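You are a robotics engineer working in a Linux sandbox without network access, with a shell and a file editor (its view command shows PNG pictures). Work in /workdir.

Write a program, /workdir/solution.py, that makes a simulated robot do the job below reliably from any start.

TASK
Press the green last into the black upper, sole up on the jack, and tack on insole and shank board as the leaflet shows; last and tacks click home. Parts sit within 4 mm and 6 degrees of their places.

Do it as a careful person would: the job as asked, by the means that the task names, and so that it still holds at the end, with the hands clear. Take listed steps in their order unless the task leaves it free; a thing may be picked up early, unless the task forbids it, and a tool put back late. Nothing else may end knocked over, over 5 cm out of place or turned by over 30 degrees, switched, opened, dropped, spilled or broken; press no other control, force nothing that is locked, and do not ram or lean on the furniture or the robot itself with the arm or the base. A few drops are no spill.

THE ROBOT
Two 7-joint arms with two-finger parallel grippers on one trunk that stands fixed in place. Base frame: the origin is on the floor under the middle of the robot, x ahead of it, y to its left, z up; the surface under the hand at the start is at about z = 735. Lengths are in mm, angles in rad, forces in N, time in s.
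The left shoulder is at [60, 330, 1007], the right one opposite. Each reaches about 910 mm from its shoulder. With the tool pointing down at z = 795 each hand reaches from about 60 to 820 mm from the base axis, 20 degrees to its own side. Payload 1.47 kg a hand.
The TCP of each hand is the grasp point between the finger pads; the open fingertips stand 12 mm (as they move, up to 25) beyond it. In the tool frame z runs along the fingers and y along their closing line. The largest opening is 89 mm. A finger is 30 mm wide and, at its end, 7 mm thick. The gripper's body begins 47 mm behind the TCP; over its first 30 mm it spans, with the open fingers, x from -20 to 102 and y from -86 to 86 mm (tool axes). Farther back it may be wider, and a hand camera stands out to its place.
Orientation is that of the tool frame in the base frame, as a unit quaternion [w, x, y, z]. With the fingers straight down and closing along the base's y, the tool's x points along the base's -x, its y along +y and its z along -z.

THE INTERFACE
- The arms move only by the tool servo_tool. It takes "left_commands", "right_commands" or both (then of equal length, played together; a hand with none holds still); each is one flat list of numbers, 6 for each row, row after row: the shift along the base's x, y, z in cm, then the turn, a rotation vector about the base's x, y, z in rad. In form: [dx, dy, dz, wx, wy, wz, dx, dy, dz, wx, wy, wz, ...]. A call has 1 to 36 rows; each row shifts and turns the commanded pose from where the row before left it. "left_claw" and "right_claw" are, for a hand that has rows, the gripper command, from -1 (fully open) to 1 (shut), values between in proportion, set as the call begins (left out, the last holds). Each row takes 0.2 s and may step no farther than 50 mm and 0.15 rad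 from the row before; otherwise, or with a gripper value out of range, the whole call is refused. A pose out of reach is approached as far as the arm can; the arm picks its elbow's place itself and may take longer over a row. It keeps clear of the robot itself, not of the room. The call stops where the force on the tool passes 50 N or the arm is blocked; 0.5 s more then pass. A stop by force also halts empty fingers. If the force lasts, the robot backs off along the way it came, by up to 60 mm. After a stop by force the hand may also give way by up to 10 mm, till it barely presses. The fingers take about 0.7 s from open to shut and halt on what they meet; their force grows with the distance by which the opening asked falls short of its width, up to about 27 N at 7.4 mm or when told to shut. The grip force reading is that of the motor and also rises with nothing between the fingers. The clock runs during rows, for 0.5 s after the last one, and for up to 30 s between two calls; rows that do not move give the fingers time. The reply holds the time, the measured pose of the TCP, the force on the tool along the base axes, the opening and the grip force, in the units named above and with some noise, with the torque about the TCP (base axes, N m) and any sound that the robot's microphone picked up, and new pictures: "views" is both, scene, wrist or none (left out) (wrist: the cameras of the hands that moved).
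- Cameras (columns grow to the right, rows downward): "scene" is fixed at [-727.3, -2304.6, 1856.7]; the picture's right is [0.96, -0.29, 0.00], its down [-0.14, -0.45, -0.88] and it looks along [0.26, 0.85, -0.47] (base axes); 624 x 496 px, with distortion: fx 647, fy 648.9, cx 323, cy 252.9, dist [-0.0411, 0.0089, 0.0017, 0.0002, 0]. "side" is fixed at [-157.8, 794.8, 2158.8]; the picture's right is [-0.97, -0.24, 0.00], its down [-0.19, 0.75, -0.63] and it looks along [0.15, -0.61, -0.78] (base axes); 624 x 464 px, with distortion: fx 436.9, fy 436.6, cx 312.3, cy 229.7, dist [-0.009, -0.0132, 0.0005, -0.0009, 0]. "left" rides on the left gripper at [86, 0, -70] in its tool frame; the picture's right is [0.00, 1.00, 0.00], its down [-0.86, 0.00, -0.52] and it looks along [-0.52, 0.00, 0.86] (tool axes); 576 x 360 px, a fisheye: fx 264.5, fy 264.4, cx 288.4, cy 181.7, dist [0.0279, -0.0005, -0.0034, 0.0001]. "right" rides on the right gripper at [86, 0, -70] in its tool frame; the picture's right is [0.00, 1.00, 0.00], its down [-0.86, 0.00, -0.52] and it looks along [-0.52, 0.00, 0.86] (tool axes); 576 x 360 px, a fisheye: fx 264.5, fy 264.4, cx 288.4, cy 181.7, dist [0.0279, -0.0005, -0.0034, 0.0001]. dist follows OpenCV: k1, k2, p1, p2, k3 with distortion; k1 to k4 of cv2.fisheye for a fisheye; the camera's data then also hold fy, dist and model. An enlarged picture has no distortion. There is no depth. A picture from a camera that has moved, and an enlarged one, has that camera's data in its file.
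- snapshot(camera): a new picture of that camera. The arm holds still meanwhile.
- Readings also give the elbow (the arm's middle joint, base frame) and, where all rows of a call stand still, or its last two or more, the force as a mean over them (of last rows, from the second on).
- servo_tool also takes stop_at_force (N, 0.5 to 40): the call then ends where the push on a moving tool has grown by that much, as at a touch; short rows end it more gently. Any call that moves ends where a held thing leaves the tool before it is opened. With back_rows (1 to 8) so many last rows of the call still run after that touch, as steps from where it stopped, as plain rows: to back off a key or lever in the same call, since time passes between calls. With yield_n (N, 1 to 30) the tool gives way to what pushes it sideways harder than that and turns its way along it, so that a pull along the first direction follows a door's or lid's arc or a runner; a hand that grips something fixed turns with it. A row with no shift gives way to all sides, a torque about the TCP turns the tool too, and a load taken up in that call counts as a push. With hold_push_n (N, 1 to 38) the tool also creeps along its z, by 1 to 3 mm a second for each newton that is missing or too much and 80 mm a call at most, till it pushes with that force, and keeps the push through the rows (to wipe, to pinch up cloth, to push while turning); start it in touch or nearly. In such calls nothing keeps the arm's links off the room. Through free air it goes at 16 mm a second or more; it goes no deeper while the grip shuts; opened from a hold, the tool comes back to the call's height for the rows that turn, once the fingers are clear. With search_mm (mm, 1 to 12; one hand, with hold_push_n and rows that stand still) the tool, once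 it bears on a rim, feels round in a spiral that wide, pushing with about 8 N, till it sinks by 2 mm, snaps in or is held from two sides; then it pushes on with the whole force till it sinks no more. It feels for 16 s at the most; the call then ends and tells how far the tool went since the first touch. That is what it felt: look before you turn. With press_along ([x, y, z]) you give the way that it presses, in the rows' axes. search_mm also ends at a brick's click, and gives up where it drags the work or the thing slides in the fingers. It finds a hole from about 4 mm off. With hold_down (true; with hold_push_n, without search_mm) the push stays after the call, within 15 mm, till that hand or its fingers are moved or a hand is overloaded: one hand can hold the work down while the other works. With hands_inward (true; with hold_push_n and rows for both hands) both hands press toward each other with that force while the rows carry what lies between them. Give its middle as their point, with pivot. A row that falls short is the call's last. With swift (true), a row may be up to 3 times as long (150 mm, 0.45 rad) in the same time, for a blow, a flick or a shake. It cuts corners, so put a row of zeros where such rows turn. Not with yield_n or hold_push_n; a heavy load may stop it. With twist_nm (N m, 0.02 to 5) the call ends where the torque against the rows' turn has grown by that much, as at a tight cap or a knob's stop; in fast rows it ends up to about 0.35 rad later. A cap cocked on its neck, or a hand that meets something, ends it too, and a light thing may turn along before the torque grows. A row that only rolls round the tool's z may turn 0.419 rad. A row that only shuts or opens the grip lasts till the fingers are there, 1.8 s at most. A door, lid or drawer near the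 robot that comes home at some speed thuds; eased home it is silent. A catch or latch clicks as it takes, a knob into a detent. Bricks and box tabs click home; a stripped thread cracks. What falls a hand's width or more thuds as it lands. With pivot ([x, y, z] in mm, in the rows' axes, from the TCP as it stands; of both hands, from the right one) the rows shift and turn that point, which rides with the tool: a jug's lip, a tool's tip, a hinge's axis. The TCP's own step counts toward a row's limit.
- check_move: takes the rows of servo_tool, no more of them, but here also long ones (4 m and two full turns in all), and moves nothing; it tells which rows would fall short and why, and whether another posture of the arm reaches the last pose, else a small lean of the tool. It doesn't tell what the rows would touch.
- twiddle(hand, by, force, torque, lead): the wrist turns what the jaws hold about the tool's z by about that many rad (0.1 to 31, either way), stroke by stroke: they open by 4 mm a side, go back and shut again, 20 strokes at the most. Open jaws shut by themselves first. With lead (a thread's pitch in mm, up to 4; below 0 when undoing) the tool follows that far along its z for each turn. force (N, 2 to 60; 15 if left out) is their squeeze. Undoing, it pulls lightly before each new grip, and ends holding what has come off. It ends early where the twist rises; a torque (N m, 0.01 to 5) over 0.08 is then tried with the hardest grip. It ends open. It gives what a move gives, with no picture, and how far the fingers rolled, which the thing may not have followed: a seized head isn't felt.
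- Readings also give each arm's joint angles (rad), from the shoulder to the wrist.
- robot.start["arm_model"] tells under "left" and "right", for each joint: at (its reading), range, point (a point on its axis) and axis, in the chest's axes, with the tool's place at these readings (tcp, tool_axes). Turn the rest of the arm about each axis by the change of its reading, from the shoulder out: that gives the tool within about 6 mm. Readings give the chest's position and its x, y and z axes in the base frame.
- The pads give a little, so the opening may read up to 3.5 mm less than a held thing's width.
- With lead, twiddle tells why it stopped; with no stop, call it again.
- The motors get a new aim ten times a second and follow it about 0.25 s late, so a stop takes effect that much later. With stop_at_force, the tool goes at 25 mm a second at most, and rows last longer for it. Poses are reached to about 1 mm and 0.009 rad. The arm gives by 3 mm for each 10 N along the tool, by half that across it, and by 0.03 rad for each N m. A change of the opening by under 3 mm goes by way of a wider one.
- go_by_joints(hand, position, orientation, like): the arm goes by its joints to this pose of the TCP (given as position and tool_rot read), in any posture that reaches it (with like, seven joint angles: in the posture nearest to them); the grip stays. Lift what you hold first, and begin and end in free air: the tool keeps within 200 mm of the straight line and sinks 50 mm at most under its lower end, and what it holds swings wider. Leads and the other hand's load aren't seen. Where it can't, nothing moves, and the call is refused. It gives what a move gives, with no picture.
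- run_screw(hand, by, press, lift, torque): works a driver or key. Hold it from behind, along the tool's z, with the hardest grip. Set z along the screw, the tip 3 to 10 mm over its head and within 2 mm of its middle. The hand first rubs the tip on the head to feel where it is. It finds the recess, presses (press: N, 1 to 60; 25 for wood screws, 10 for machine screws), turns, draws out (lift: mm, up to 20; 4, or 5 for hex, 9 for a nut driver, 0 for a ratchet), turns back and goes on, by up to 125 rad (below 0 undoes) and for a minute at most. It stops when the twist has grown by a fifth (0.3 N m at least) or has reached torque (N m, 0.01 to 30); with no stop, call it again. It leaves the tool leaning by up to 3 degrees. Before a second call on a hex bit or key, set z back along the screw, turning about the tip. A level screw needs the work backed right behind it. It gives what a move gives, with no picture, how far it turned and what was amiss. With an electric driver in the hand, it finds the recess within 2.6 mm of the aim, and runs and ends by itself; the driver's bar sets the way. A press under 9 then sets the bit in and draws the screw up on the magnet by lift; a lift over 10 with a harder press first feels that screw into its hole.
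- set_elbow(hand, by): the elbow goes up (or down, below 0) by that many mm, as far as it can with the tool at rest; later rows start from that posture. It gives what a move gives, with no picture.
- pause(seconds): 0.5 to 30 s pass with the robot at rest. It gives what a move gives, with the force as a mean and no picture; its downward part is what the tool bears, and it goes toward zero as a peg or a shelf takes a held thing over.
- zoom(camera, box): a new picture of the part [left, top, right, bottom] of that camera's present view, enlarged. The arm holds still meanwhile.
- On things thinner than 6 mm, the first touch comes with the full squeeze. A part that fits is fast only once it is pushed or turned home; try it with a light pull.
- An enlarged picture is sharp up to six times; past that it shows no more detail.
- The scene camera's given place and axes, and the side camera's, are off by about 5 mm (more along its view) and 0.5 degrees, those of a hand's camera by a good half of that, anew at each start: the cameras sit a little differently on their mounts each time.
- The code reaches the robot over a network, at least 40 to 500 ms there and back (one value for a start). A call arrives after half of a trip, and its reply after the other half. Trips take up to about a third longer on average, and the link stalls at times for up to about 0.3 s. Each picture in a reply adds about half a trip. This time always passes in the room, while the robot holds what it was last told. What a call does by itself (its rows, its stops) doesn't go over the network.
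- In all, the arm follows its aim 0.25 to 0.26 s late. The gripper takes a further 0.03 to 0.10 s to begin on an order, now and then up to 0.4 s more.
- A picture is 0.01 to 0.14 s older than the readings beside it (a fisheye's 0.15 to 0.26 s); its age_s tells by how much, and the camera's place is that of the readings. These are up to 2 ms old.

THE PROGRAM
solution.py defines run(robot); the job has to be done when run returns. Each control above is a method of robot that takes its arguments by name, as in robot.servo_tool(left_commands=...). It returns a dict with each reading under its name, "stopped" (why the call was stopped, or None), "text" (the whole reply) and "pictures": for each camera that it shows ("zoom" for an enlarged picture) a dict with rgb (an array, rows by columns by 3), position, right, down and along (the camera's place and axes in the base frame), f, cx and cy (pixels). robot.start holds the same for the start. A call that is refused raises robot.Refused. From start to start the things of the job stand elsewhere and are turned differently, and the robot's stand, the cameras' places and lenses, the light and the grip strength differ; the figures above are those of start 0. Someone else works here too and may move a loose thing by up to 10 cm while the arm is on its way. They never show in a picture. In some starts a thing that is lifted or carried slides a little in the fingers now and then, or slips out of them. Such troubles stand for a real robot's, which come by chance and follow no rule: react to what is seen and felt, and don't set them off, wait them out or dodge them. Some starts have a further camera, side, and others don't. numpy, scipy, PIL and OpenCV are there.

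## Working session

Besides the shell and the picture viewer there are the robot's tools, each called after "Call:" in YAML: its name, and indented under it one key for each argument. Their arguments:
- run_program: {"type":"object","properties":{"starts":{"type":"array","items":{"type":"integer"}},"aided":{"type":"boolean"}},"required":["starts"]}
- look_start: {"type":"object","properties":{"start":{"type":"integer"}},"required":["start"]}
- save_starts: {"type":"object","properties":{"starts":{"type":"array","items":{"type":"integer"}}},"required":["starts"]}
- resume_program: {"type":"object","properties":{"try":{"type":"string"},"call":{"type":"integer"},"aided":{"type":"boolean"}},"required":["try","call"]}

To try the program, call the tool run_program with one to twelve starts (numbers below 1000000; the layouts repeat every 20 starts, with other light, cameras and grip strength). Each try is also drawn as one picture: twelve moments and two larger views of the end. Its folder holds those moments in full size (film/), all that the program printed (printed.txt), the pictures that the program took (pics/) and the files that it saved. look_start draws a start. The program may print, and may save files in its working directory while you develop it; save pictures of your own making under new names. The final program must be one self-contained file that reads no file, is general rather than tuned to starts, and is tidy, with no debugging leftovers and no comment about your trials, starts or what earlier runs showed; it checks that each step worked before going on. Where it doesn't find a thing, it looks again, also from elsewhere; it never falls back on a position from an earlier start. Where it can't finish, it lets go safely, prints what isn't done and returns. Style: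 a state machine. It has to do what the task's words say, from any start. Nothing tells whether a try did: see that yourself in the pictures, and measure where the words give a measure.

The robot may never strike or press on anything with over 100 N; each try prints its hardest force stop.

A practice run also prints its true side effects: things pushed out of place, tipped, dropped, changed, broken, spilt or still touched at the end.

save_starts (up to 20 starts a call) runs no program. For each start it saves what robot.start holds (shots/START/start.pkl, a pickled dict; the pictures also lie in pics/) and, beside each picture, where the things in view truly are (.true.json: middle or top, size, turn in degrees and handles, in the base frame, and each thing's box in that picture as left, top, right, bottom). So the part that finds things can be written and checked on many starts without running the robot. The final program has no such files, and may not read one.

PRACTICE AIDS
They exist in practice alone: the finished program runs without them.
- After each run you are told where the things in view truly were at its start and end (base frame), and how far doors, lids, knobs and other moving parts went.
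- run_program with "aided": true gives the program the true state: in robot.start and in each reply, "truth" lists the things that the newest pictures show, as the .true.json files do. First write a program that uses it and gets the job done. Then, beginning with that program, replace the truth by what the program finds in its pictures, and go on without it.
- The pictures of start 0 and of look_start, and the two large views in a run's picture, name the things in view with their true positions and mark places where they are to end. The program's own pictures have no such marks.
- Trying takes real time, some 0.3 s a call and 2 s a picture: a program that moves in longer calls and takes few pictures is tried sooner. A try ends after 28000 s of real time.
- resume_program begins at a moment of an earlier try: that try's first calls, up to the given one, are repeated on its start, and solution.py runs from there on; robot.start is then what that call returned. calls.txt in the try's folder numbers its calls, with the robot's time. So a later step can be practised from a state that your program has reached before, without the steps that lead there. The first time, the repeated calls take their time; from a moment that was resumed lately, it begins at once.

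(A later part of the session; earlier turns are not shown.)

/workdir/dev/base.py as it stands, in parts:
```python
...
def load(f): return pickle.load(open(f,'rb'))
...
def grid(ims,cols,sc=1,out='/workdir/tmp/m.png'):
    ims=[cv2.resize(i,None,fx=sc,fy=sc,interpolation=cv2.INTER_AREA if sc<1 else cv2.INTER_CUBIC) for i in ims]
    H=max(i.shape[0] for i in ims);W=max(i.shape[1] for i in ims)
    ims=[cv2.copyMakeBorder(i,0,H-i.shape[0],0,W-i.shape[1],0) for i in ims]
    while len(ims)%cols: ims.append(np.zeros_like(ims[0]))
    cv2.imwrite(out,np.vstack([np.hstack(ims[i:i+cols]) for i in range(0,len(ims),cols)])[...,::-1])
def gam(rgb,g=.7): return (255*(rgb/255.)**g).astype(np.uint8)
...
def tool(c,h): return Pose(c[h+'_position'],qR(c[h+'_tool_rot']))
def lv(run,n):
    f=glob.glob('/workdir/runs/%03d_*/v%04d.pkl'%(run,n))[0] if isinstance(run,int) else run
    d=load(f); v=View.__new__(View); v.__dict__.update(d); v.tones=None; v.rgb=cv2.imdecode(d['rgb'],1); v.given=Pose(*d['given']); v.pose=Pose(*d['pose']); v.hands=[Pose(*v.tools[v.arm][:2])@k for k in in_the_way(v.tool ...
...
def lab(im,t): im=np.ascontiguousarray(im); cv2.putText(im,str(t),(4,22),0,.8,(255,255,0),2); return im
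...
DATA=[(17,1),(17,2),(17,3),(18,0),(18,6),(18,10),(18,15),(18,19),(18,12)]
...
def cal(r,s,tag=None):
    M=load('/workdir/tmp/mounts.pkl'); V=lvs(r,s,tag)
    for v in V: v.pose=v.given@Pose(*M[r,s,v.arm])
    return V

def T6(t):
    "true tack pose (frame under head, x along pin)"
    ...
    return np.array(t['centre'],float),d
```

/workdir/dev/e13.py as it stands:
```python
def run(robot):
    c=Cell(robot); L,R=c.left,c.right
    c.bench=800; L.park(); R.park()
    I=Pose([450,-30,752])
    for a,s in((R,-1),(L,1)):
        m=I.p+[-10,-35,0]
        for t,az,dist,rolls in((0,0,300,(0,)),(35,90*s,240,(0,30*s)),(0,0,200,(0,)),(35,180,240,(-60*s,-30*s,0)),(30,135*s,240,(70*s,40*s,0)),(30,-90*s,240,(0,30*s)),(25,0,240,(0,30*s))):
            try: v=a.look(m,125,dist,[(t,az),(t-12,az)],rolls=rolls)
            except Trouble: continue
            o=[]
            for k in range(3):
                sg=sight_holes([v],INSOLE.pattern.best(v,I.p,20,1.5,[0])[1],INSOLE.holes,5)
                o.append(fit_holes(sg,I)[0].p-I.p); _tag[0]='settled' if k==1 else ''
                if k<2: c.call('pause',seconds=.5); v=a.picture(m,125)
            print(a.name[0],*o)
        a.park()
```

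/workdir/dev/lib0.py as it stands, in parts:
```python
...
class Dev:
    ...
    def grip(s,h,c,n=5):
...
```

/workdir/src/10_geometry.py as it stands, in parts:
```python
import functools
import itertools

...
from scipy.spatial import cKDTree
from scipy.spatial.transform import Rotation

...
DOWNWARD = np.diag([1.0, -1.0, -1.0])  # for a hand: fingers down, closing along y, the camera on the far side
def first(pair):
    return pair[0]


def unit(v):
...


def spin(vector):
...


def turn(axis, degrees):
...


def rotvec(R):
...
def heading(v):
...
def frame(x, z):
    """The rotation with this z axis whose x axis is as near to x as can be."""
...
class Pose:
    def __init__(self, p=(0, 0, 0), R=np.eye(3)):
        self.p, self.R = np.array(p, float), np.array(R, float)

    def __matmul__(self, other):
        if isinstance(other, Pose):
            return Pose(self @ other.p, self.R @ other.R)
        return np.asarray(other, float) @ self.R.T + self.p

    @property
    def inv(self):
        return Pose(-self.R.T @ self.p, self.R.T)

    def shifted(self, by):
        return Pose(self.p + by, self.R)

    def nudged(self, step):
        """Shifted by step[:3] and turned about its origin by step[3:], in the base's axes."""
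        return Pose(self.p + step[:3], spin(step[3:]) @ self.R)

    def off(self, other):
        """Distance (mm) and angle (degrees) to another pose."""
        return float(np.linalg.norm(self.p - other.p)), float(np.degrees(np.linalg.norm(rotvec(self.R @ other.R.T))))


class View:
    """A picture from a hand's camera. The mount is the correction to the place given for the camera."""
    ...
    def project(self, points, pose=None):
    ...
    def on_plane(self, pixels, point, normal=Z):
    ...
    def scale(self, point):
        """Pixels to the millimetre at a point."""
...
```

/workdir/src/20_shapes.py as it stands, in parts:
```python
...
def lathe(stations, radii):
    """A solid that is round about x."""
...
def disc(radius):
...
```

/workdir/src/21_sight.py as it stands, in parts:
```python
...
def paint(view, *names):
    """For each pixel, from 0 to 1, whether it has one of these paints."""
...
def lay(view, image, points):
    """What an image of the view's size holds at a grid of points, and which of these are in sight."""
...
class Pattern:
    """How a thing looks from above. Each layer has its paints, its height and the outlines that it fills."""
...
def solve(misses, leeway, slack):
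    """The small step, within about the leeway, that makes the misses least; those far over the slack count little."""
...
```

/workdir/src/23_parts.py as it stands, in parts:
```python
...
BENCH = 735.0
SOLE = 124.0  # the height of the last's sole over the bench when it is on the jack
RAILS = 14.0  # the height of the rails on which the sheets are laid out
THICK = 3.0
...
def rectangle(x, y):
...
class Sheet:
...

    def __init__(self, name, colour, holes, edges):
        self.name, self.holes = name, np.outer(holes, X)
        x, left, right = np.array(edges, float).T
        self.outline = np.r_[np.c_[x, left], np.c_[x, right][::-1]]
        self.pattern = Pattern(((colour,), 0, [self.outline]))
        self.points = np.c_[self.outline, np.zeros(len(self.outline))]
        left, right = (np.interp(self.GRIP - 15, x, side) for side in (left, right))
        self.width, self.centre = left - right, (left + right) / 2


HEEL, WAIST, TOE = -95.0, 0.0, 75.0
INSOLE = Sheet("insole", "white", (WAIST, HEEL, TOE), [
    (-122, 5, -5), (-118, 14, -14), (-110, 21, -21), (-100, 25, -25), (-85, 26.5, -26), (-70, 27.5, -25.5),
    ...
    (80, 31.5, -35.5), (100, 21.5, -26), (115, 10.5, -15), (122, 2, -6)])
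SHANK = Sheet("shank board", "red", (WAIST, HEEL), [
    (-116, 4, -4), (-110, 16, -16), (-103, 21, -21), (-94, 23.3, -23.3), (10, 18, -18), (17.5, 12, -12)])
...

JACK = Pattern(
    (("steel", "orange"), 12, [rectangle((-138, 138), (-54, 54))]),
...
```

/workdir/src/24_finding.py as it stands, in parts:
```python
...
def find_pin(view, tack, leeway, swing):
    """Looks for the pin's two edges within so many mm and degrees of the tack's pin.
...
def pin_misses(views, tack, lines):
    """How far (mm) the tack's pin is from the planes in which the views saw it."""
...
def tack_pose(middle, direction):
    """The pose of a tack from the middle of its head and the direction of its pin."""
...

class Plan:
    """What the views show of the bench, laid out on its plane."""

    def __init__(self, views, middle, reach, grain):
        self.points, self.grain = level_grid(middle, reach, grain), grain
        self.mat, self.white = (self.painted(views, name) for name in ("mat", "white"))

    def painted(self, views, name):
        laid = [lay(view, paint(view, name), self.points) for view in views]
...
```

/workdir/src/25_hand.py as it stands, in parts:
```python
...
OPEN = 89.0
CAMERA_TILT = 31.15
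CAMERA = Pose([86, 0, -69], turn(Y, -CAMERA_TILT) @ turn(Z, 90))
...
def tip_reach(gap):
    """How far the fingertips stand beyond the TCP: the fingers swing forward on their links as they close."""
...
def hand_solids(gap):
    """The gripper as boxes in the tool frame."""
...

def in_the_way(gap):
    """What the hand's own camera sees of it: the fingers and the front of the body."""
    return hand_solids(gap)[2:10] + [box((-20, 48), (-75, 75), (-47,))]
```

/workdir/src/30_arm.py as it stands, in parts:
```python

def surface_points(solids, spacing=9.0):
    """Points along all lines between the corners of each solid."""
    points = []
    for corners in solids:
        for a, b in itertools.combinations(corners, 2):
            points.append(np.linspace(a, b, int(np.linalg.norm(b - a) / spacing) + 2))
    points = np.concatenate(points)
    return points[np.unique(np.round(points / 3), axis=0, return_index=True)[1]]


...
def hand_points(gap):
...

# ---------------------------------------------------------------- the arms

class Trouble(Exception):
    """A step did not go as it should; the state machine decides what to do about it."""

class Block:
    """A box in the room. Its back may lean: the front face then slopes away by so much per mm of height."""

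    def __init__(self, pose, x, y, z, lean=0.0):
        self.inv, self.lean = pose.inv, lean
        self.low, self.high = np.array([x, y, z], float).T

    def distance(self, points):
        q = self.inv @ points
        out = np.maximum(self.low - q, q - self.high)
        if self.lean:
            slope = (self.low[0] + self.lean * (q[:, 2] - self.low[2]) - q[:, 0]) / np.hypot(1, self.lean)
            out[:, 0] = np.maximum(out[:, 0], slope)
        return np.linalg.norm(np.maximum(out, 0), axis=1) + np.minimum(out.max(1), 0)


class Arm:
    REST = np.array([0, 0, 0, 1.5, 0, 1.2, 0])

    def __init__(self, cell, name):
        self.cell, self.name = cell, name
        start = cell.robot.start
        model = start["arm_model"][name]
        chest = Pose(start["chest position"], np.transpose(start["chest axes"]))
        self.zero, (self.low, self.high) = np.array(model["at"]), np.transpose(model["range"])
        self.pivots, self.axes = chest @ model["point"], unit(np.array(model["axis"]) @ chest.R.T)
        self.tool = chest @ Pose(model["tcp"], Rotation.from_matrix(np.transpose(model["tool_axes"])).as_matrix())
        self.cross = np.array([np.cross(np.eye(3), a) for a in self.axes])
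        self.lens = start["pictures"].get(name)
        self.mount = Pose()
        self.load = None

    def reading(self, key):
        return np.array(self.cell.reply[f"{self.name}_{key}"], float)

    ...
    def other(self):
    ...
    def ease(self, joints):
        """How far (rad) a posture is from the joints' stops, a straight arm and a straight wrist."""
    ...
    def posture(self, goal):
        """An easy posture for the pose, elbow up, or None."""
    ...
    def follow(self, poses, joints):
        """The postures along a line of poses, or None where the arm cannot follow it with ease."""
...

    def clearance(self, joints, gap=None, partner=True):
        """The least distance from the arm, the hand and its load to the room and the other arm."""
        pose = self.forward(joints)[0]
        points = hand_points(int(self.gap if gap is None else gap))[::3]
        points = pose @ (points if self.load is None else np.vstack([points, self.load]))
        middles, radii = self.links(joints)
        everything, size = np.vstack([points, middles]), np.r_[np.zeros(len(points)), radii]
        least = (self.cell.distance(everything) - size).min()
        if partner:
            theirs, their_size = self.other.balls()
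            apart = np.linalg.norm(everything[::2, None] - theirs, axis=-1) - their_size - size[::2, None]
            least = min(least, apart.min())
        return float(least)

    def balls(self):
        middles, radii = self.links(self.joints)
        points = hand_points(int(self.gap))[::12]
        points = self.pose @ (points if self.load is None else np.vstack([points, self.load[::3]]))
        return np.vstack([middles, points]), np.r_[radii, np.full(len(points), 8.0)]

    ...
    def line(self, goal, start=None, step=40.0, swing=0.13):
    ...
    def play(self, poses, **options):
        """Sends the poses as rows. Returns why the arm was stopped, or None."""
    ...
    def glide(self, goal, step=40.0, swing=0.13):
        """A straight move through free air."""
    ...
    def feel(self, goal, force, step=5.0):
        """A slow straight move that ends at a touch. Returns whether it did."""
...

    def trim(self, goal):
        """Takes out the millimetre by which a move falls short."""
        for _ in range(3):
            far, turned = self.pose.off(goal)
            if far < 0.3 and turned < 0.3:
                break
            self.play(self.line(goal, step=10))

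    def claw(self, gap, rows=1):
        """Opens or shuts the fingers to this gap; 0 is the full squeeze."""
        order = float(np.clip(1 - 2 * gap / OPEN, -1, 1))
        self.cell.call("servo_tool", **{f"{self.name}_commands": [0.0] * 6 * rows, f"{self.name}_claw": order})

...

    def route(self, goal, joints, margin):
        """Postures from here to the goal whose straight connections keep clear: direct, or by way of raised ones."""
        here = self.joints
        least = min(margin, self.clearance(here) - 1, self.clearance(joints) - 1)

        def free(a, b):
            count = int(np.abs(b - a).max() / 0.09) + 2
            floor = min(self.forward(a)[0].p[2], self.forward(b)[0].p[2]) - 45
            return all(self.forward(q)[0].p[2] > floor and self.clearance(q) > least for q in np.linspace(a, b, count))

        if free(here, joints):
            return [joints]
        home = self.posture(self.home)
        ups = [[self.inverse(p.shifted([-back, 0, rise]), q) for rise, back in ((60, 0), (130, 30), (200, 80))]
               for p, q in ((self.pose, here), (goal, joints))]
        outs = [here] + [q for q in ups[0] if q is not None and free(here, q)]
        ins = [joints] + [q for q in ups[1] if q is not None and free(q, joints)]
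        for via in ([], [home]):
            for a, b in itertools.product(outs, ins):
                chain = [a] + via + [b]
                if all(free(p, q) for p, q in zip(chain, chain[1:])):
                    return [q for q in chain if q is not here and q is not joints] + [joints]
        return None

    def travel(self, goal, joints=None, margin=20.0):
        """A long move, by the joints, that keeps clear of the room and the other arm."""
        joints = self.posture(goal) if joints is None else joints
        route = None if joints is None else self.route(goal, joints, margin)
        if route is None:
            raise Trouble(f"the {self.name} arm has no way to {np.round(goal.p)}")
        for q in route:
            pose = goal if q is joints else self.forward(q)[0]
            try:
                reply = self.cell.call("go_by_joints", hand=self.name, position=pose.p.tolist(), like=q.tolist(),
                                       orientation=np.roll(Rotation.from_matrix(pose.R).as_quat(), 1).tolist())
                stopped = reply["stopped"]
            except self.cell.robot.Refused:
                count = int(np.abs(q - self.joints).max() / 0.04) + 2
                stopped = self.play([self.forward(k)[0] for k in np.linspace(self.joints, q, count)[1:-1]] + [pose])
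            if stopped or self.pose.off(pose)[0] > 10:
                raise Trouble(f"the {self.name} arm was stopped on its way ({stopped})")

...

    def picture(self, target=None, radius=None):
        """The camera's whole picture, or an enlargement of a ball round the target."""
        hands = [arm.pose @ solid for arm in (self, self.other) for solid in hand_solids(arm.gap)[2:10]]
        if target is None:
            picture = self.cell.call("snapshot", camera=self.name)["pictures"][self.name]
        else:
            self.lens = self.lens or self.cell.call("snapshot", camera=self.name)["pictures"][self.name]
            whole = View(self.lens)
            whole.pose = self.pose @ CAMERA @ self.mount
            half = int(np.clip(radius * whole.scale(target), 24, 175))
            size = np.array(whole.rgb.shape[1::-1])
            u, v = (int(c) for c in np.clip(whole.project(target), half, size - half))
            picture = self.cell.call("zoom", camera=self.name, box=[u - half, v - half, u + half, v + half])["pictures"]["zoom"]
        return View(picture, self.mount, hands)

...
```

View /workdir/tmp/m.png

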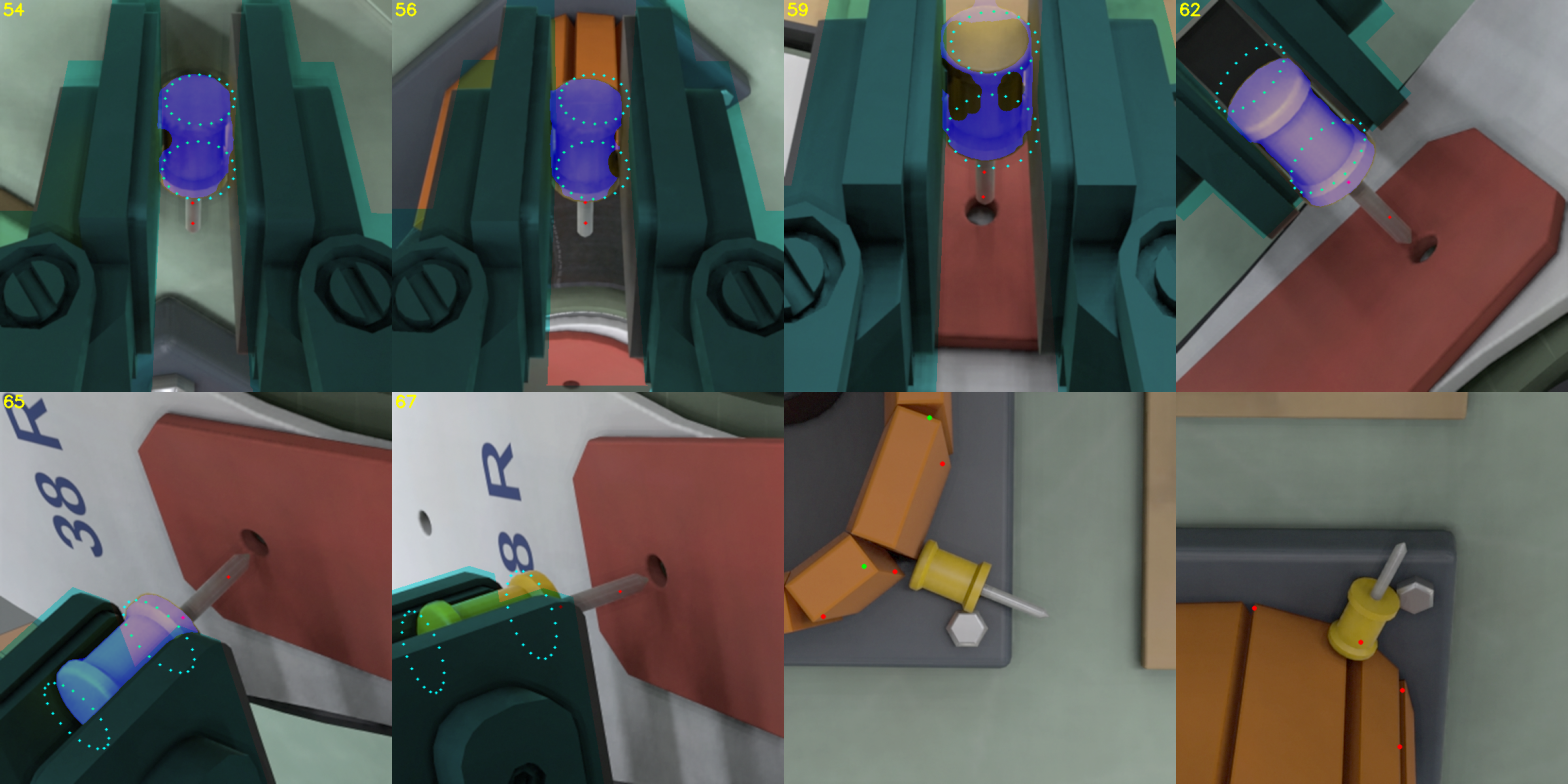

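```bash
cd /workdir && cp -r src tmp/src_ctx2 && python - <<'E'
s=open('src/10_geometry.py').read()
s=s.replace('import functools\n','''"""Lasts a shoe: the upper goes sole up on the jack, the last into it, and insole and shank board are tacked on.

Everything is found with the two hand cameras. The work is a state machine, Job, at the end of the file.
"""

import collections
import enum
import functools
''')
open('src/10_geometry.py','w').write(s)

a=open('src/30_arm.py').read()
pts=a[a.index('def surface_points'):a.index('# ---------------------------------------------------------------- the arms')]
block=a[a.index('class Block:'):a.index('class Arm:')]
a=a[a.index('# ---------------------------------------------------------------- the arms'):].replace(block,'')
h=open('src/25_hand.py').read().strip('\n')
open('src/25_hand.py','w').write('\n\n'+h.replace('\n\ndef in_the_way','\n\n\ndef in_the_way').replace('\n\n\n\ndef','\n\n\ndef')+'\n\n\n'+pts.strip('\n')+'\n')
open('src/22b_obstacles.py','w').write('''

# ---------------------------------------------------------------- obstacles


'''+block+'''class Prism:
    """Whatever stands, up to some height, on the marked cells of a square grid round the pose."""

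    def __init__(self, pose, marked, grain, height):
        self.inv, self.grain, self.height = pose.inv, grain, height
        self.field = grain * (ndimage.distance_transform_edt(~marked) - ndimage.distance_transform_edt(marked))

    def distance(self, points):
        q, half = self.inv @ points, len(self.field) // 2
        cells = np.clip(q[:, :2] / self.grain, -half, half)
        aside = ndimage.map_coordinates(self.field, cells.T + half, order=1, mode="nearest")
        out = np.c_[aside + np.linalg.norm(q[:, :2] - cells * self.grain, axis=1), q[:, 2] - self.height]
        return np.linalg.norm(np.maximum(out, 0), axis=1) + np.minimum(out.max(1), 0)
''')

old=a[a.index("        self.lens = start"):a.index("    def reading")]
a=a.replace(old,'''        self.side = 1 if name == "left" else -1
        self.lens = start["pictures"].get(name)
        self.mount = Pose()
        self.grip = None

''')
a=a.replace('''        points = hand_points(int(self.gap if gap is None else gap))[::3]
        points = pose @ (points if self.load is None else np.vstack([points, self.load]))
''','''        points = pose @ self.skin(3)
''').replace("def clearance(self, joints, gap=None, partner=True):","def clearance(self, joints):")
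a=a.replace('''        least = (self.cell.distance(everything) - size).min()
        if partner:
            theirs, their_size = self.other.balls()
            apart = np.linalg.norm(everything[::2, None] - theirs, axis=-1) - their_size - size[::2, None]
            least = min(least, apart.min())
        return float(least)
''','''        theirs, their_size = self.other.balls()
        apart = cdist(everything, theirs) - their_size - size[:, None]
        return float(min((self.cell.distance(everything) - size).min(), apart.min()))

    def skin(self, every):
        """Some of the points on the hand and on what it holds, in the tool frame."""
        points = hand_points(int(self.gap))[::every]
        return np.vstack([points, self.grip.held @ self.grip.part.points]) if self.grip else points
''')
a=a.replace('''        points = hand_points(int(self.gap))[::12]
        points = self.pose @ (points if self.load is None else np.vstack([points, self.load[::3]]))
''','''        points = self.pose @ self.skin(4)[::3]
''')
old=a[a.index("    def trim"):a.index("    def claw")]
a=a.replace(old,'''    def trim(self, goal):
        """Takes out the millimetre by which a move falls short."""
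        for _ in range(4):
            far, turned = self.pose.off(goal)
            if far < 0.55 and turned < 0.4:
                break
            self.play([self.pose.nudged(0.6 * np.r_[goal.p - self.pose.p, rotvec(goal.R @ self.pose.R.T)])])

    def rise(self, by, step=20.0):
        self.glide(self.pose.shifted(by * Z), step=step)

''')
old=a[a.index("    def claw"):a.index("    def route")]
a=a.replace(old,'''    def claw(self, gap):
        """Opens or shuts the fingers to this gap; 0 is the full squeeze."""
        order = float(np.clip(1 - 2 * gap / OPEN, -1, 1))
        self.cell.call("servo_tool", **{f"{self.name}_commands": [0.0] * 6, f"{self.name}_claw": order})

    def release(self, gap):
        self.claw(gap)
        self.grip = None

    def press(self, goal):
        """Pushes toward the goal, harder each time, till something clicks home. Returns whether it did."""
        clicks = self.cell.clicks
        for force in (5, 6, 8, 10):
            touched = self.feel(goal, force, step=2.5)
            if not touched or self.cell.clicks > clicks or np.linalg.norm(self.reading("wrist_force")) > 24:
                break
        return self.cell.clicks > clicks

''')
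a=a.replace("            except self.cell.robot.Refused:","            except Trouble:")
a=a.replace('''    @property
    def home(self):''','''    def carry(self, goal):
        """A long move with a load: straight and smooth if that is free, else by the joints."""
        path = self.follow(self.line(goal), self.joints)
        if path and self.ease(path[-1]) > 0.12:
            room = [self.clearance(joints) for joints in [self.joints] + path]
            if min(room) > min(20.0, room[0] - 1, room[-1] - 1):
                return self.glide(goal, step=25.0, swing=0.1)
        return self.travel(goal)

    def reaches(self, goal, margin=-np.inf):
        """The posture for a pose, if the arm can take it up with this much room round it; else None."""
        joints = self.posture(goal)
        return joints if joints is not None and self.clearance(joints) > margin else None

    @property
    def home(self):''')
old=a[a.index("    def picture"):]
a=a.replace(old,'''    def picture(self, target, radius):
        """An enlarged picture of a ball round the target."""
        if not self.cell.still:
            self.cell.call("pause", seconds=0.5)
        self.lens = self.lens or self.cell.call("snapshot", camera=self.name)["pictures"][self.name]
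        whole = View(self.lens, self.pose @ CAMERA, self.mount)
        half = int(np.clip(radius * whole.scale(target), 24, 175))
        u, v = (int(c) for c in np.clip(whole.project(target), half, np.array(whole.rgb.shape[1::-1]) - half))
        reply = self.cell.call("zoom", camera=self.name, box=[u - half, v - half, u + half, v + half])
        hands = [self.pose @ solid for solid in in_the_way(self.gap)]
        hands += [self.other.pose @ solid for solid in hand_solids(self.other.gap)]
        return View(reply["pictures"]["zoom"], self.pose @ CAMERA, self.mount, hands)

    def aim(self, target, distance, directions, rolls=(0, 45, -45, 90, -90, 135, -135, 180)):
        """Brings the camera so far from the target, in the first of the directions that can be taken up.

        A direction is a tilt from straight above and the azimuth toward which it tilts. Returns whether it could.
        """
        for (tilt, azimuth), roll in itertools.product(directions, rolls):
            R = turn(turn(Z, azimuth) @ Y, tilt) @ turn(Z, roll) @ DOWNWARD @ turn(Y, CAMERA_TILT)
            pose = Pose(target - R @ (CAMERA.p + distance * CAMERA.R[:, 2]), R)
            joints = self.reaches(pose, 22.0)
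            if joints is not None and self.route(pose, joints, 20.0):
                self.travel(pose, joints)
                return True
        return False

    def look(self, target, radius, distance, *choices):
        """One picture for each list of directions from which the camera can see the target; at least one."""
        views = [self.picture(target, radius) for directions in choices if self.aim(target, distance, directions)]
        if not views:
            raise Trouble(f"the {self.name} camera cannot get a view of {np.round(target)}")
        return views
''')
open('src/30_arm.py','w').write('\n\n'+a)
s=open('src/10_geometry.py').read()
s=s.replace("from scipy.spatial.transform","from scipy.spatial.distance import cdist\nfrom scipy.spatial.transform"); open('src/10_geometry.py','w').write(s)

s=open('src/23_parts.py').read()
old=s[s.index("JACK = Pattern("):]
s=s.replace(old,'''LAST_HOLES = np.array([[WAIST, 0, -2.3], [HEEL, 0, 0.4], [TOE, 0, -0.4]])  # in the frame of the insole's underside

# The jack's frame is under the middle of its plate, with x from the heel cup to the toe pad.
PLATE = 12.0
CUP = [(-45, 39), (-90, 39), (-116, 28), (-127, 11), (-127, -11), (-116, -28), (-90, -39), (-45, -39)]
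JACK = Pattern(
    (("steel", "orange"), PLATE, [rectangle((-138, 138), (-54, 54))]),
    (("orange",), 77, [rectangle((72, 91), (-25, 25)),
                       CUP + [(-45, -26), (-85, -26), (-103, -14), (-103, 14), (-85, 26), (-45, 26)]]))
SHOE_ON_JACK = Pose([4, 0.5, 124], DOWNWARD)
SEAT_ON_JACK = Pose([7, 1, 125.4])


def jack_blocks(jack):
    cup = cv2.fillPoly(np.zeros((301, 301), np.uint8), [np.array(CUP)[:, ::-1] + 150], 1)
    return [Block(jack, (-138, 138), (-54, 54), (0, PLATE)), Block(jack, (70, 93), (-26, 26), (0, 81)),
            Prism(jack, cv2.dilate(cup, disc(1)) > 0, 1.0, 78)]


# A tack's frame is under its head, with x along the pin.
HEAD, PIN, FLANGE = 16.2, 16.6, 6.05
SPOOL = lathe((-HEAD, -15.6, -14, -13.2, -3, -2.2, 0), (5.4, FLANGE, FLANGE, 4.9, 4.9, FLANGE, FLANGE))


class Tack:
    """One of the three tacks, by the hole that it goes into."""

    points = np.outer([-HEAD, 0, PIN], X)

    def __init__(self, name, x, sheets):
        self.name, self.hole = name, np.array([x, 0, sheets * THICK])


TACKS = (Tack("waist tack", WAIST, 2), Tack("heel tack", HEEL, 2), Tack("toe tack", TOE, 1))
''')
s=s.replace("SOLE = 124.0  # the height of the last's sole over the bench when it is on the jack\n","")
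s=s.replace("def __init__(self, name, colour, holes, edges):\n        self.name, self.holes = name, np.outer(holes, X)","def __init__(self, name, colour, layer, holes, edges):\n        self.name, self.holes, self.on_seat = name, np.outer(holes, X), Pose(layer * THICK * Z)")
s=s.replace('"white", (WAIST','"white", 1, (WAIST').replace('"red", (WAIST','"red", 2, (WAIST')
open('src/23_parts.py','w').write(s)

s=open('src/24_finding.py').read()
s=s.replace('''class Plan:''','''def fit_held_tack(views, tool, held):
    """The tack's pose in the tool frame, from the hand's own view and one from the side; or None."""
    start, heads = held, [np.argwhere(paint(view, "yellow") > 0.5)[:, ::-1] for view in views]
    for leeways in (((2.5, 2), (5, 14)), ((1.5, 2), (2, 5))):
        tack = tool @ held
        lines = [find_pin(view, tack, *leeway) for view, leeway in zip(views, leeways)]
        rims = []
        for view, head in zip(views, heads):
            along = unit(view.project(tack @ X) - view.project(tack.p))
            head = head[np.linalg.norm(head - view.project(tack.p), axis=1) < 13 * view.scale(tack.p)]
            if len(head) > 8 * view.scale(tack.p) ** 2:
                rims.append((view, along, np.percentile(head @ along, 99.5)))

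        def misses(step):
            moved = tool @ start.nudged(step)
            ends = [((view.project(moved @ SPOOL.corners[-1]) @ along).max() - rim) / view.scale(moved.p) / 4
                    for view, along, rim in rims]
            return np.r_[pin_misses(views, moved, [pixels for _, pixels in lines]), ends]

        held = start.nudged(solve(misses, [4, 1.5, 4, 0.015, 0.15, 0.015], 0.25))
    return held if min(clear for clear, _ in lines) > 0.55 else None


def relief(view, tack):
    """What stands on the mat round a tack, from a view from above; it is taken to be as high as the tack block."""
    plan = Plan([view], np.r_[tack.p[:2], BENCH], 55, 0.5)
    q = tack.inv @ view.on_plane(view.project(plan.points), tack.p, tack.R[:, 2])
    itself = (q[..., 0] > -HEAD - 2) & (q[..., 0] < PIN + 2) & (np.abs(q[..., 1]) < np.where(q[..., 0] < 2, FLANGE + 2, 3.5))
    return plan, cv2.morphologyEx(np.uint8(~plan.mat & ~itself), cv2.MORPH_OPEN, disc(3)) > 0


class Plan:''')
open('src/24_finding.py','w').write(s)
E
cat > src/35_cell.py <<'E'


class Cell:
    """The robot, its latest readings, and what is known of the room."""

    def __init__(self, robot):
        self.robot, self.reply = robot, dict(robot.start)
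        self.clicks, self.still = 0, True
        self.left, self.right = Arm(self, "left"), Arm(self, "right")
        self.arms = self.left, self.right
        self.blocks = {"trunk": [Block(Pose(), (-150, 110), (-190, 190), (0, 1400))]}

    def call(self, control, **arguments):
        try:
            reply = getattr(self.robot, control)(**arguments)
        except self.robot.Refused as refusal:
            raise Trouble(f"{control} was refused: {refusal}") from refusal
        self.reply.update(reply)
        self.still = control in ("pause", "zoom", "snapshot")
        self.clicks += any("heard" in line and ("snap" in line or "click" in line) for line in reply["text"].splitlines())
        return reply

    def distance(self, points, without=()):
        blocks = [block for name, group in self.blocks.items() if name not in without for block in group]
        return np.min([block.distance(points) for block in blocks], axis=0)

    def nearer(self, point):
        """Both arms, the one on the point's side first."""
        return self.arms if point[1] > 60 else self.arms[::-1]
E
grep -rh "heard" runs/0*/printed.txt | sort | uniq -c | head; grep -h -A22 "^time_s\|heard: snap" runs/010*/printed.txt | tail -40 | cut -c1-200
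cat > tmp/a.py <<'E'
exec(open('/workdir/dev/base.py').read())
ims=[]
for r,s in DATA:
    V=cal(r,s,'tack')
    for a,b in zip(V[::2],V[1::2]):
        c=a.pose@[0,0,230]; t=min(a.truth['insole tack'],key=lambda t:np.linalg.norm(t['centre']-c)); p,d=T6(t)
        T=tack_pose(p-8.3*d,d); plan,m=relief(a,T); im=gam(lay(a,a.rgb,plan.points)[0]); im[...,2][m]=255
        ims.append(lab(im,s))
grid(ims,7,1)
k=[2.12,1.43,3.44,-0.21,0.23,-0.2,-2.11,-0.25,8.04,-0.24,0.17,-0.33]
M={'right':Pose(k[:3],spin(np.radians(k[3:6]))),'left':Pose(k[6:9],spin(np.radians(k[9:])))}
for n in(62,65,67):
    V=[lv(14,59),lv(14,n)]
    for v in V: v.pose=v.given@M[v.arm]
    L=Pose(*v.tools['left'][:2])
    for d in([0,0,0,0,0,0],[3,0,0,0,.1,0],[-3,0,3,0,0,0],[0,0,-3,0,-.15,0]):
        h=fit_held_tack(V,L,Pose([-16.5,0,20.2],np.diag([-1.,1,-1])).nudged(np.array(d))); print(n,h and (h@(PIN*X),h.R[:,0]))
E
python tmp/a.py
```

```text
      1    [19 t261 servo_tool] stopped in row 5 (right hand): the force on the tool changed by as much as was asked; the commanded pose now l ['heard: snap']
      1    [7 t548 servo_tool] stopped in row 3 (left hand): it sank and bears again, or is held from two sides; the commanded pose is now th ['heard: snap']
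      1 ['chest axes: [[1.0, 0.0, 0.0], [0.0, 1.0, 0.0], [0.0, 0.0, 1.0]]', 'heard: snap', 'stopped in row 3 (left hand): it sank and bears again, or is held from two sides; the commanded pose is now the measured one'] stopped in row 3 (left hand): it sank and bears again, or is held from two sides; the commanded pose is now the measured one
   [19 t261 servo_tool] stopped in row 5 (right hand): the force on the tool changed by as much as was asked; the commanded pose now l ['heard: snap']
True
 right [467.6 155.1 882.7] F [-0.1 -1.1  0.1] T [-0.01  0.05 -0.01] gap 0.1 22.7
   truth tack-holed last [509.0, 155.0, 817.0] 1.0 0 [775.0, 860.0]
   truth moulded upper [509.0, 156.0, 820.0] 0.0 0 [782.0, 859.0]
   [21 t264 servo_tool] stopped in row 5 (right hand): the force on the tool changed by as much as was asked; the commanded pose now l []
True
 right [467.7 154.8 882.7] F [ 0.4 -1.   1.4] T [0. 0. 0.] gap 0.1 22.3
   truth tack-holed last [509.0, 155.0, 817.0] 1.0 0 [775.0, 860.0]
   truth moulded upper [509.0, 156.0, 820.0] 0.0 0 [782.0, 859.0]
   [23 t267 servo_tool] stopped in row 5 (right hand): the force on the tool changed by as much as was asked; the commanded pose now l []
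True
 right [467.7 154.9 882.7] F [-0.1  0.3  0.8] T [0.   0.01 0.01] gap 0.1 22.5
   truth tack-holed last [509.0, 155.0, 817.0] 1.0 0 [775.0, 860.0]
   truth moulded upper [509.0, 156.0, 820.0] 0.0 0 [782.0, 859.0]
   [25 t269 servo_tool] stopped in row 5 (right hand): the force on the tool changed by as much as was asked; the commanded pose now l []
True
 right [467.7 155.  882.8] F [-1.1  0.2  0.4] T [-0.01  0.05 -0.01] gap 0.1 22.5
   truth tack-holed last [509.0, 155.0, 817.0] 1.0 0 [775.0, 860.0]
   truth moulded upper [509.0, 156.0, 820.0] 0.0 0 [782.0, 859.0]
   [27 t272 servo_tool] stopped in row 5 (right hand): the force on the tool changed by as much as was asked; the commanded pose now l []
True
 right [467.8 155.1 882.7] F [ 0.4 -0.6  1. ] T [ 0.03 -0.02 -0.02] gap 0.1 22.8
62 (array([-33.88,  -0.29,  22.73]), array([-1.  , -0.  ,  0.02]))
62 (array([-33.65,  -0.56,  26.38]), array([-0.98, -0.  ,  0.17]))
62 (array([-34.39,  -0.49,  24.49]), array([-1.  , -0.  ,  0.08]))
62 (array([-33.83,  -0.81,  19.36]), array([-0.99, -0.  , -0.13]))
65 (array([-35.75,  -1.34,  18.83]), array([-1.  , -0.  ,  0.04]))
65 (array([-35.4 ,  -0.64,  19.52]), array([-1.  , -0.  ,  0.06]))
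65 (array([-35.59,  -1.51,  17.9 ]), array([-1.  , -0.  , -0.04]))
65 (array([-34.29,  -1.31,  17.86]), array([-1.  , -0.01, -0.09]))
67 (array([-35.28,  -1.32,  19.54]), array([-1.  , -0.  ,  0.04]))
67 (array([-34.02,  -1.28,  19.64]), array([-1.  , -0.  ,  0.05]))
67 (array([-35.4 ,  -1.29,  19.62]), array([-1.  , -0.  ,  0.04]))
67 (array([-34.87,  -0.8 ,  19.77]), array([-1.  , -0.  ,  0.04]))
```

View /workdir/tmp/m.png

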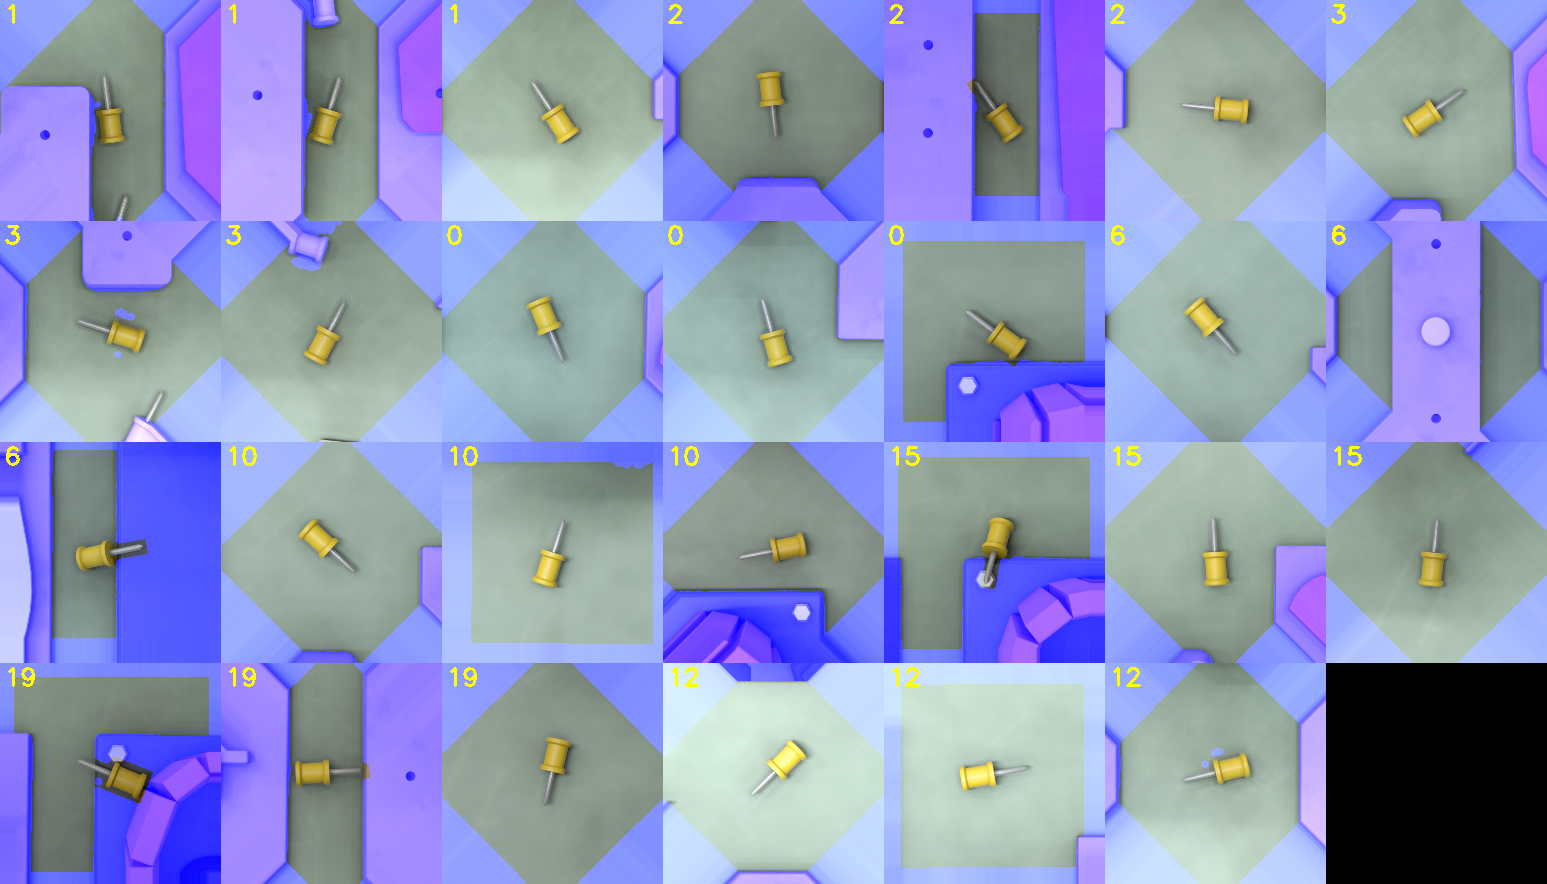

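```bash
cd /workdir && cat > src/38_grips.py <<'E'


# ---------------------------------------------------------------- ways to grip a tack

Way = collections.namedtuple("Way", "cost tool opening width ready")


def tack_ways(tack, floor):
    """Upright grips of a tack on a floor of this height. From the ready ones the tack can be driven."""
    pin, middle = tack.R[:, 0], tack @ SPOOL.middle
    if pin[2] < -0.9:
        place = tack.p + (2.5 + tip_reach(12)) * Z
        return [Way(abs(yaw) / 90, Pose(place, turn(Z, yaw) @ DOWNWARD), 26, 12, True) for yaw in (0, 45, -45, 90, -90)]

    def way(cost, yaw, shift, opening, width, ready=False):
        place = np.r_[middle[:2], floor + 0.5 + tip_reach(width)] + turn(Z, heading(-pin)) @ np.r_[shift, 0]
        return Way(cost, Pose(place, turn(Z, heading(-pin) + yaw) @ DOWNWARD), opening, width, ready)

    ways = [way(0, 0, (9.4, 0), opening, 12, True) for opening in (25, 20) if abs(pin[2]) < 0.17]
    for end, (back, cost), twist, opening in itertools.product(
            (0, 180), ((0, 0), (8, 0.2), (-8, 0.2), (14, 0.8), (-14, 0.8)), (0, 12, -12), (24, 19)):
        ways.append(way(cost + abs(twist) / 12, end + twist, (back, 0), opening + abs(twist) / 4, 12))
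    for end, aside, twist in itertools.product((90, -90), (0, 4, -4, 8, -8), (0, 8, -8, 16, -16)):
        ways.append(way(1.2 + abs(aside) / 12 + abs(twist) / 16, end + twist, (-8.3, aside), 42, HEAD + PIN))
    return ways
E
cat > tmp/a.py <<'E'
exec(open('/workdir/dev/base.py').read())
for s in range(20):
    T={}
    for f in glob.glob('shots/%d/pics/*.true.json'%s):
        for t in json.load(open(f))['things']: T[(t['name'],tuple(t['centre']))]=t
    B={}
    for t in T.values():
        P=Pose(t['centre'],turn(Z,t['yaw'])); h=np.array(t['size'])/2
        if t['name'] in('tack block','insole rest','soling parts board'): B[t['name'][:6]]=[Block(P,(-h[0],h[0]),(-h[1],h[1]),(-20,12))]
        if t['name']=='punched insole': I=P
    if 'insole' not in B: B['insole']=[Block(I,(-135,135),(-117.5,47.5),(-20,5))]
    for t in T.values():
        if t['name']!='insole tack' or t['tilt']==0: continue
        p,d=T6(t); K=tack_pose(p-8.3*d,d); R=[]
        for w in tack_ways(K,735):
            pts=w.tool.shifted(4.5*Z)@hand_points(int(w.opening))
            c=min((b.distance(pts).min(),n) for n,g in B.items() for b in g); R.append((min(c[0],4)-w.cost,c,w))
        rd=max([r[1][0] for r in R if r[2].ready],default=-9); b=max(R,key=first)
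        if rd<4: print(s,p,t['yaw']+90,t['tilt'],'ready %.1f'%rd,'best %.1f %s'%b[1],'open',b[2].opening,'cost %.1f'%b[2].cost,'| jack rel',(I.inv@p-[5,134,0])[:2].round())
        elif np.abs((I.inv@p-[5,134,0])[1])<130: print(s,p,t['yaw']+90,'near jack',(I.inv@p-[5,134,0])[:2].round())
E
python tmp/a.py
```

```text
0 [499.  73. 741.] 233.0 near jack [-127.  -31.]
1 [ 478. -221.  741.] 187.0 90 ready -10.1 best 2.9 tack b open 42 cost 2.2 | jack rel [ -60. -279.]
1 [ 536. -217.  741.] 163.0 90 ready -13.0 best 0.8 tack b open 42 cost 2.5 | jack rel [  -2. -275.]
2 [ 282. -153.  741.] 187.0 90 ready 1.0 best 10.1 tack b open 24.0 cost 0.0 | jack rel [-123. -307.]
2 [ 369. -120.  741.] 216.0 90 ready -10.8 best -9.2 tack b open 19.0 cost 0.0 | jack rel [ -36. -274.]
3 [ 613. -308.  741.] 252.0 90 ready 1.5 best 3.4 tack b open 19.0 cost 0.8 | jack rel [  93. -323.]
4 [ 299. -220.  741.] 5.0 90 ready 0.8 best 4.5 tack b open 24.0 cost 0.8 | jack rel [-118. -280.]
5 [331.  73. 741.] 45.0 near jack [-174.  -81.]
5 [557.  91. 745.] 50.0 105 ready -9.0 best 5.6 insole open 19.0 cost 0.8 | jack rel [ 52. -63.]
6 [426.  47. 747.] 100.0 115 ready -9.0 best 4.0 insole open 19.0 cost 0.0 | jack rel [ 21. -57.]
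7 [ 425. -130.  741.] 14.0 90 ready -10.0 best -2.6 tack b open 42 cost 2.5 | jack rel [ -68. -335.]
9 [ 341. -136.  741.] 241.0 90 ready -6.0 best 5.2 tack b open 42 cost 1.2 | jack rel [-111. -295.]
10 [296. 135. 741.] -79.0 near jack [-159.   31.]
11 [ 433. -294.  741.] 185.0 90 ready 0.4 best 9.6 tack b open 24.0 cost 0.0 | jack rel [-106. -307.]
11 [ 625. -276.  741.] -76.0 90 ready -6.2 best 8.0 tack b open 24.0 cost 0.2 | jack rel [  85. -282.]
14 [ 352. -287.  741.] 113.0 90 ready -5.1 best 6.3 tack b open 19.0 cost 0.8 | jack rel [ -60. -306.]
15 [312.  15. 747.] -11.0 116 ready -9.0 best 23.1 insole open 24.0 cost 0.0 | jack rel [-143.  -39.]
16 [ 337. -187.  741.] 181.0 90 ready -10.2 best 2.4 tack b open 42 cost 2.4 | jack rel [ -61. -296.]
18 [ 591. -283.  741.] 226.0 90 ready -10.0 best -4.9 soling open 42 cost 2.9 | jack rel [  28. -354.]
18 [ 648. -216.  741.] 218.0 90 ready 0.3 best 4.5 insole open 24.0 cost 0.0 | jack rel [  85. -287.]
19 [284.  57. 753.] 248.0 near jack [-121.  -47.]
```

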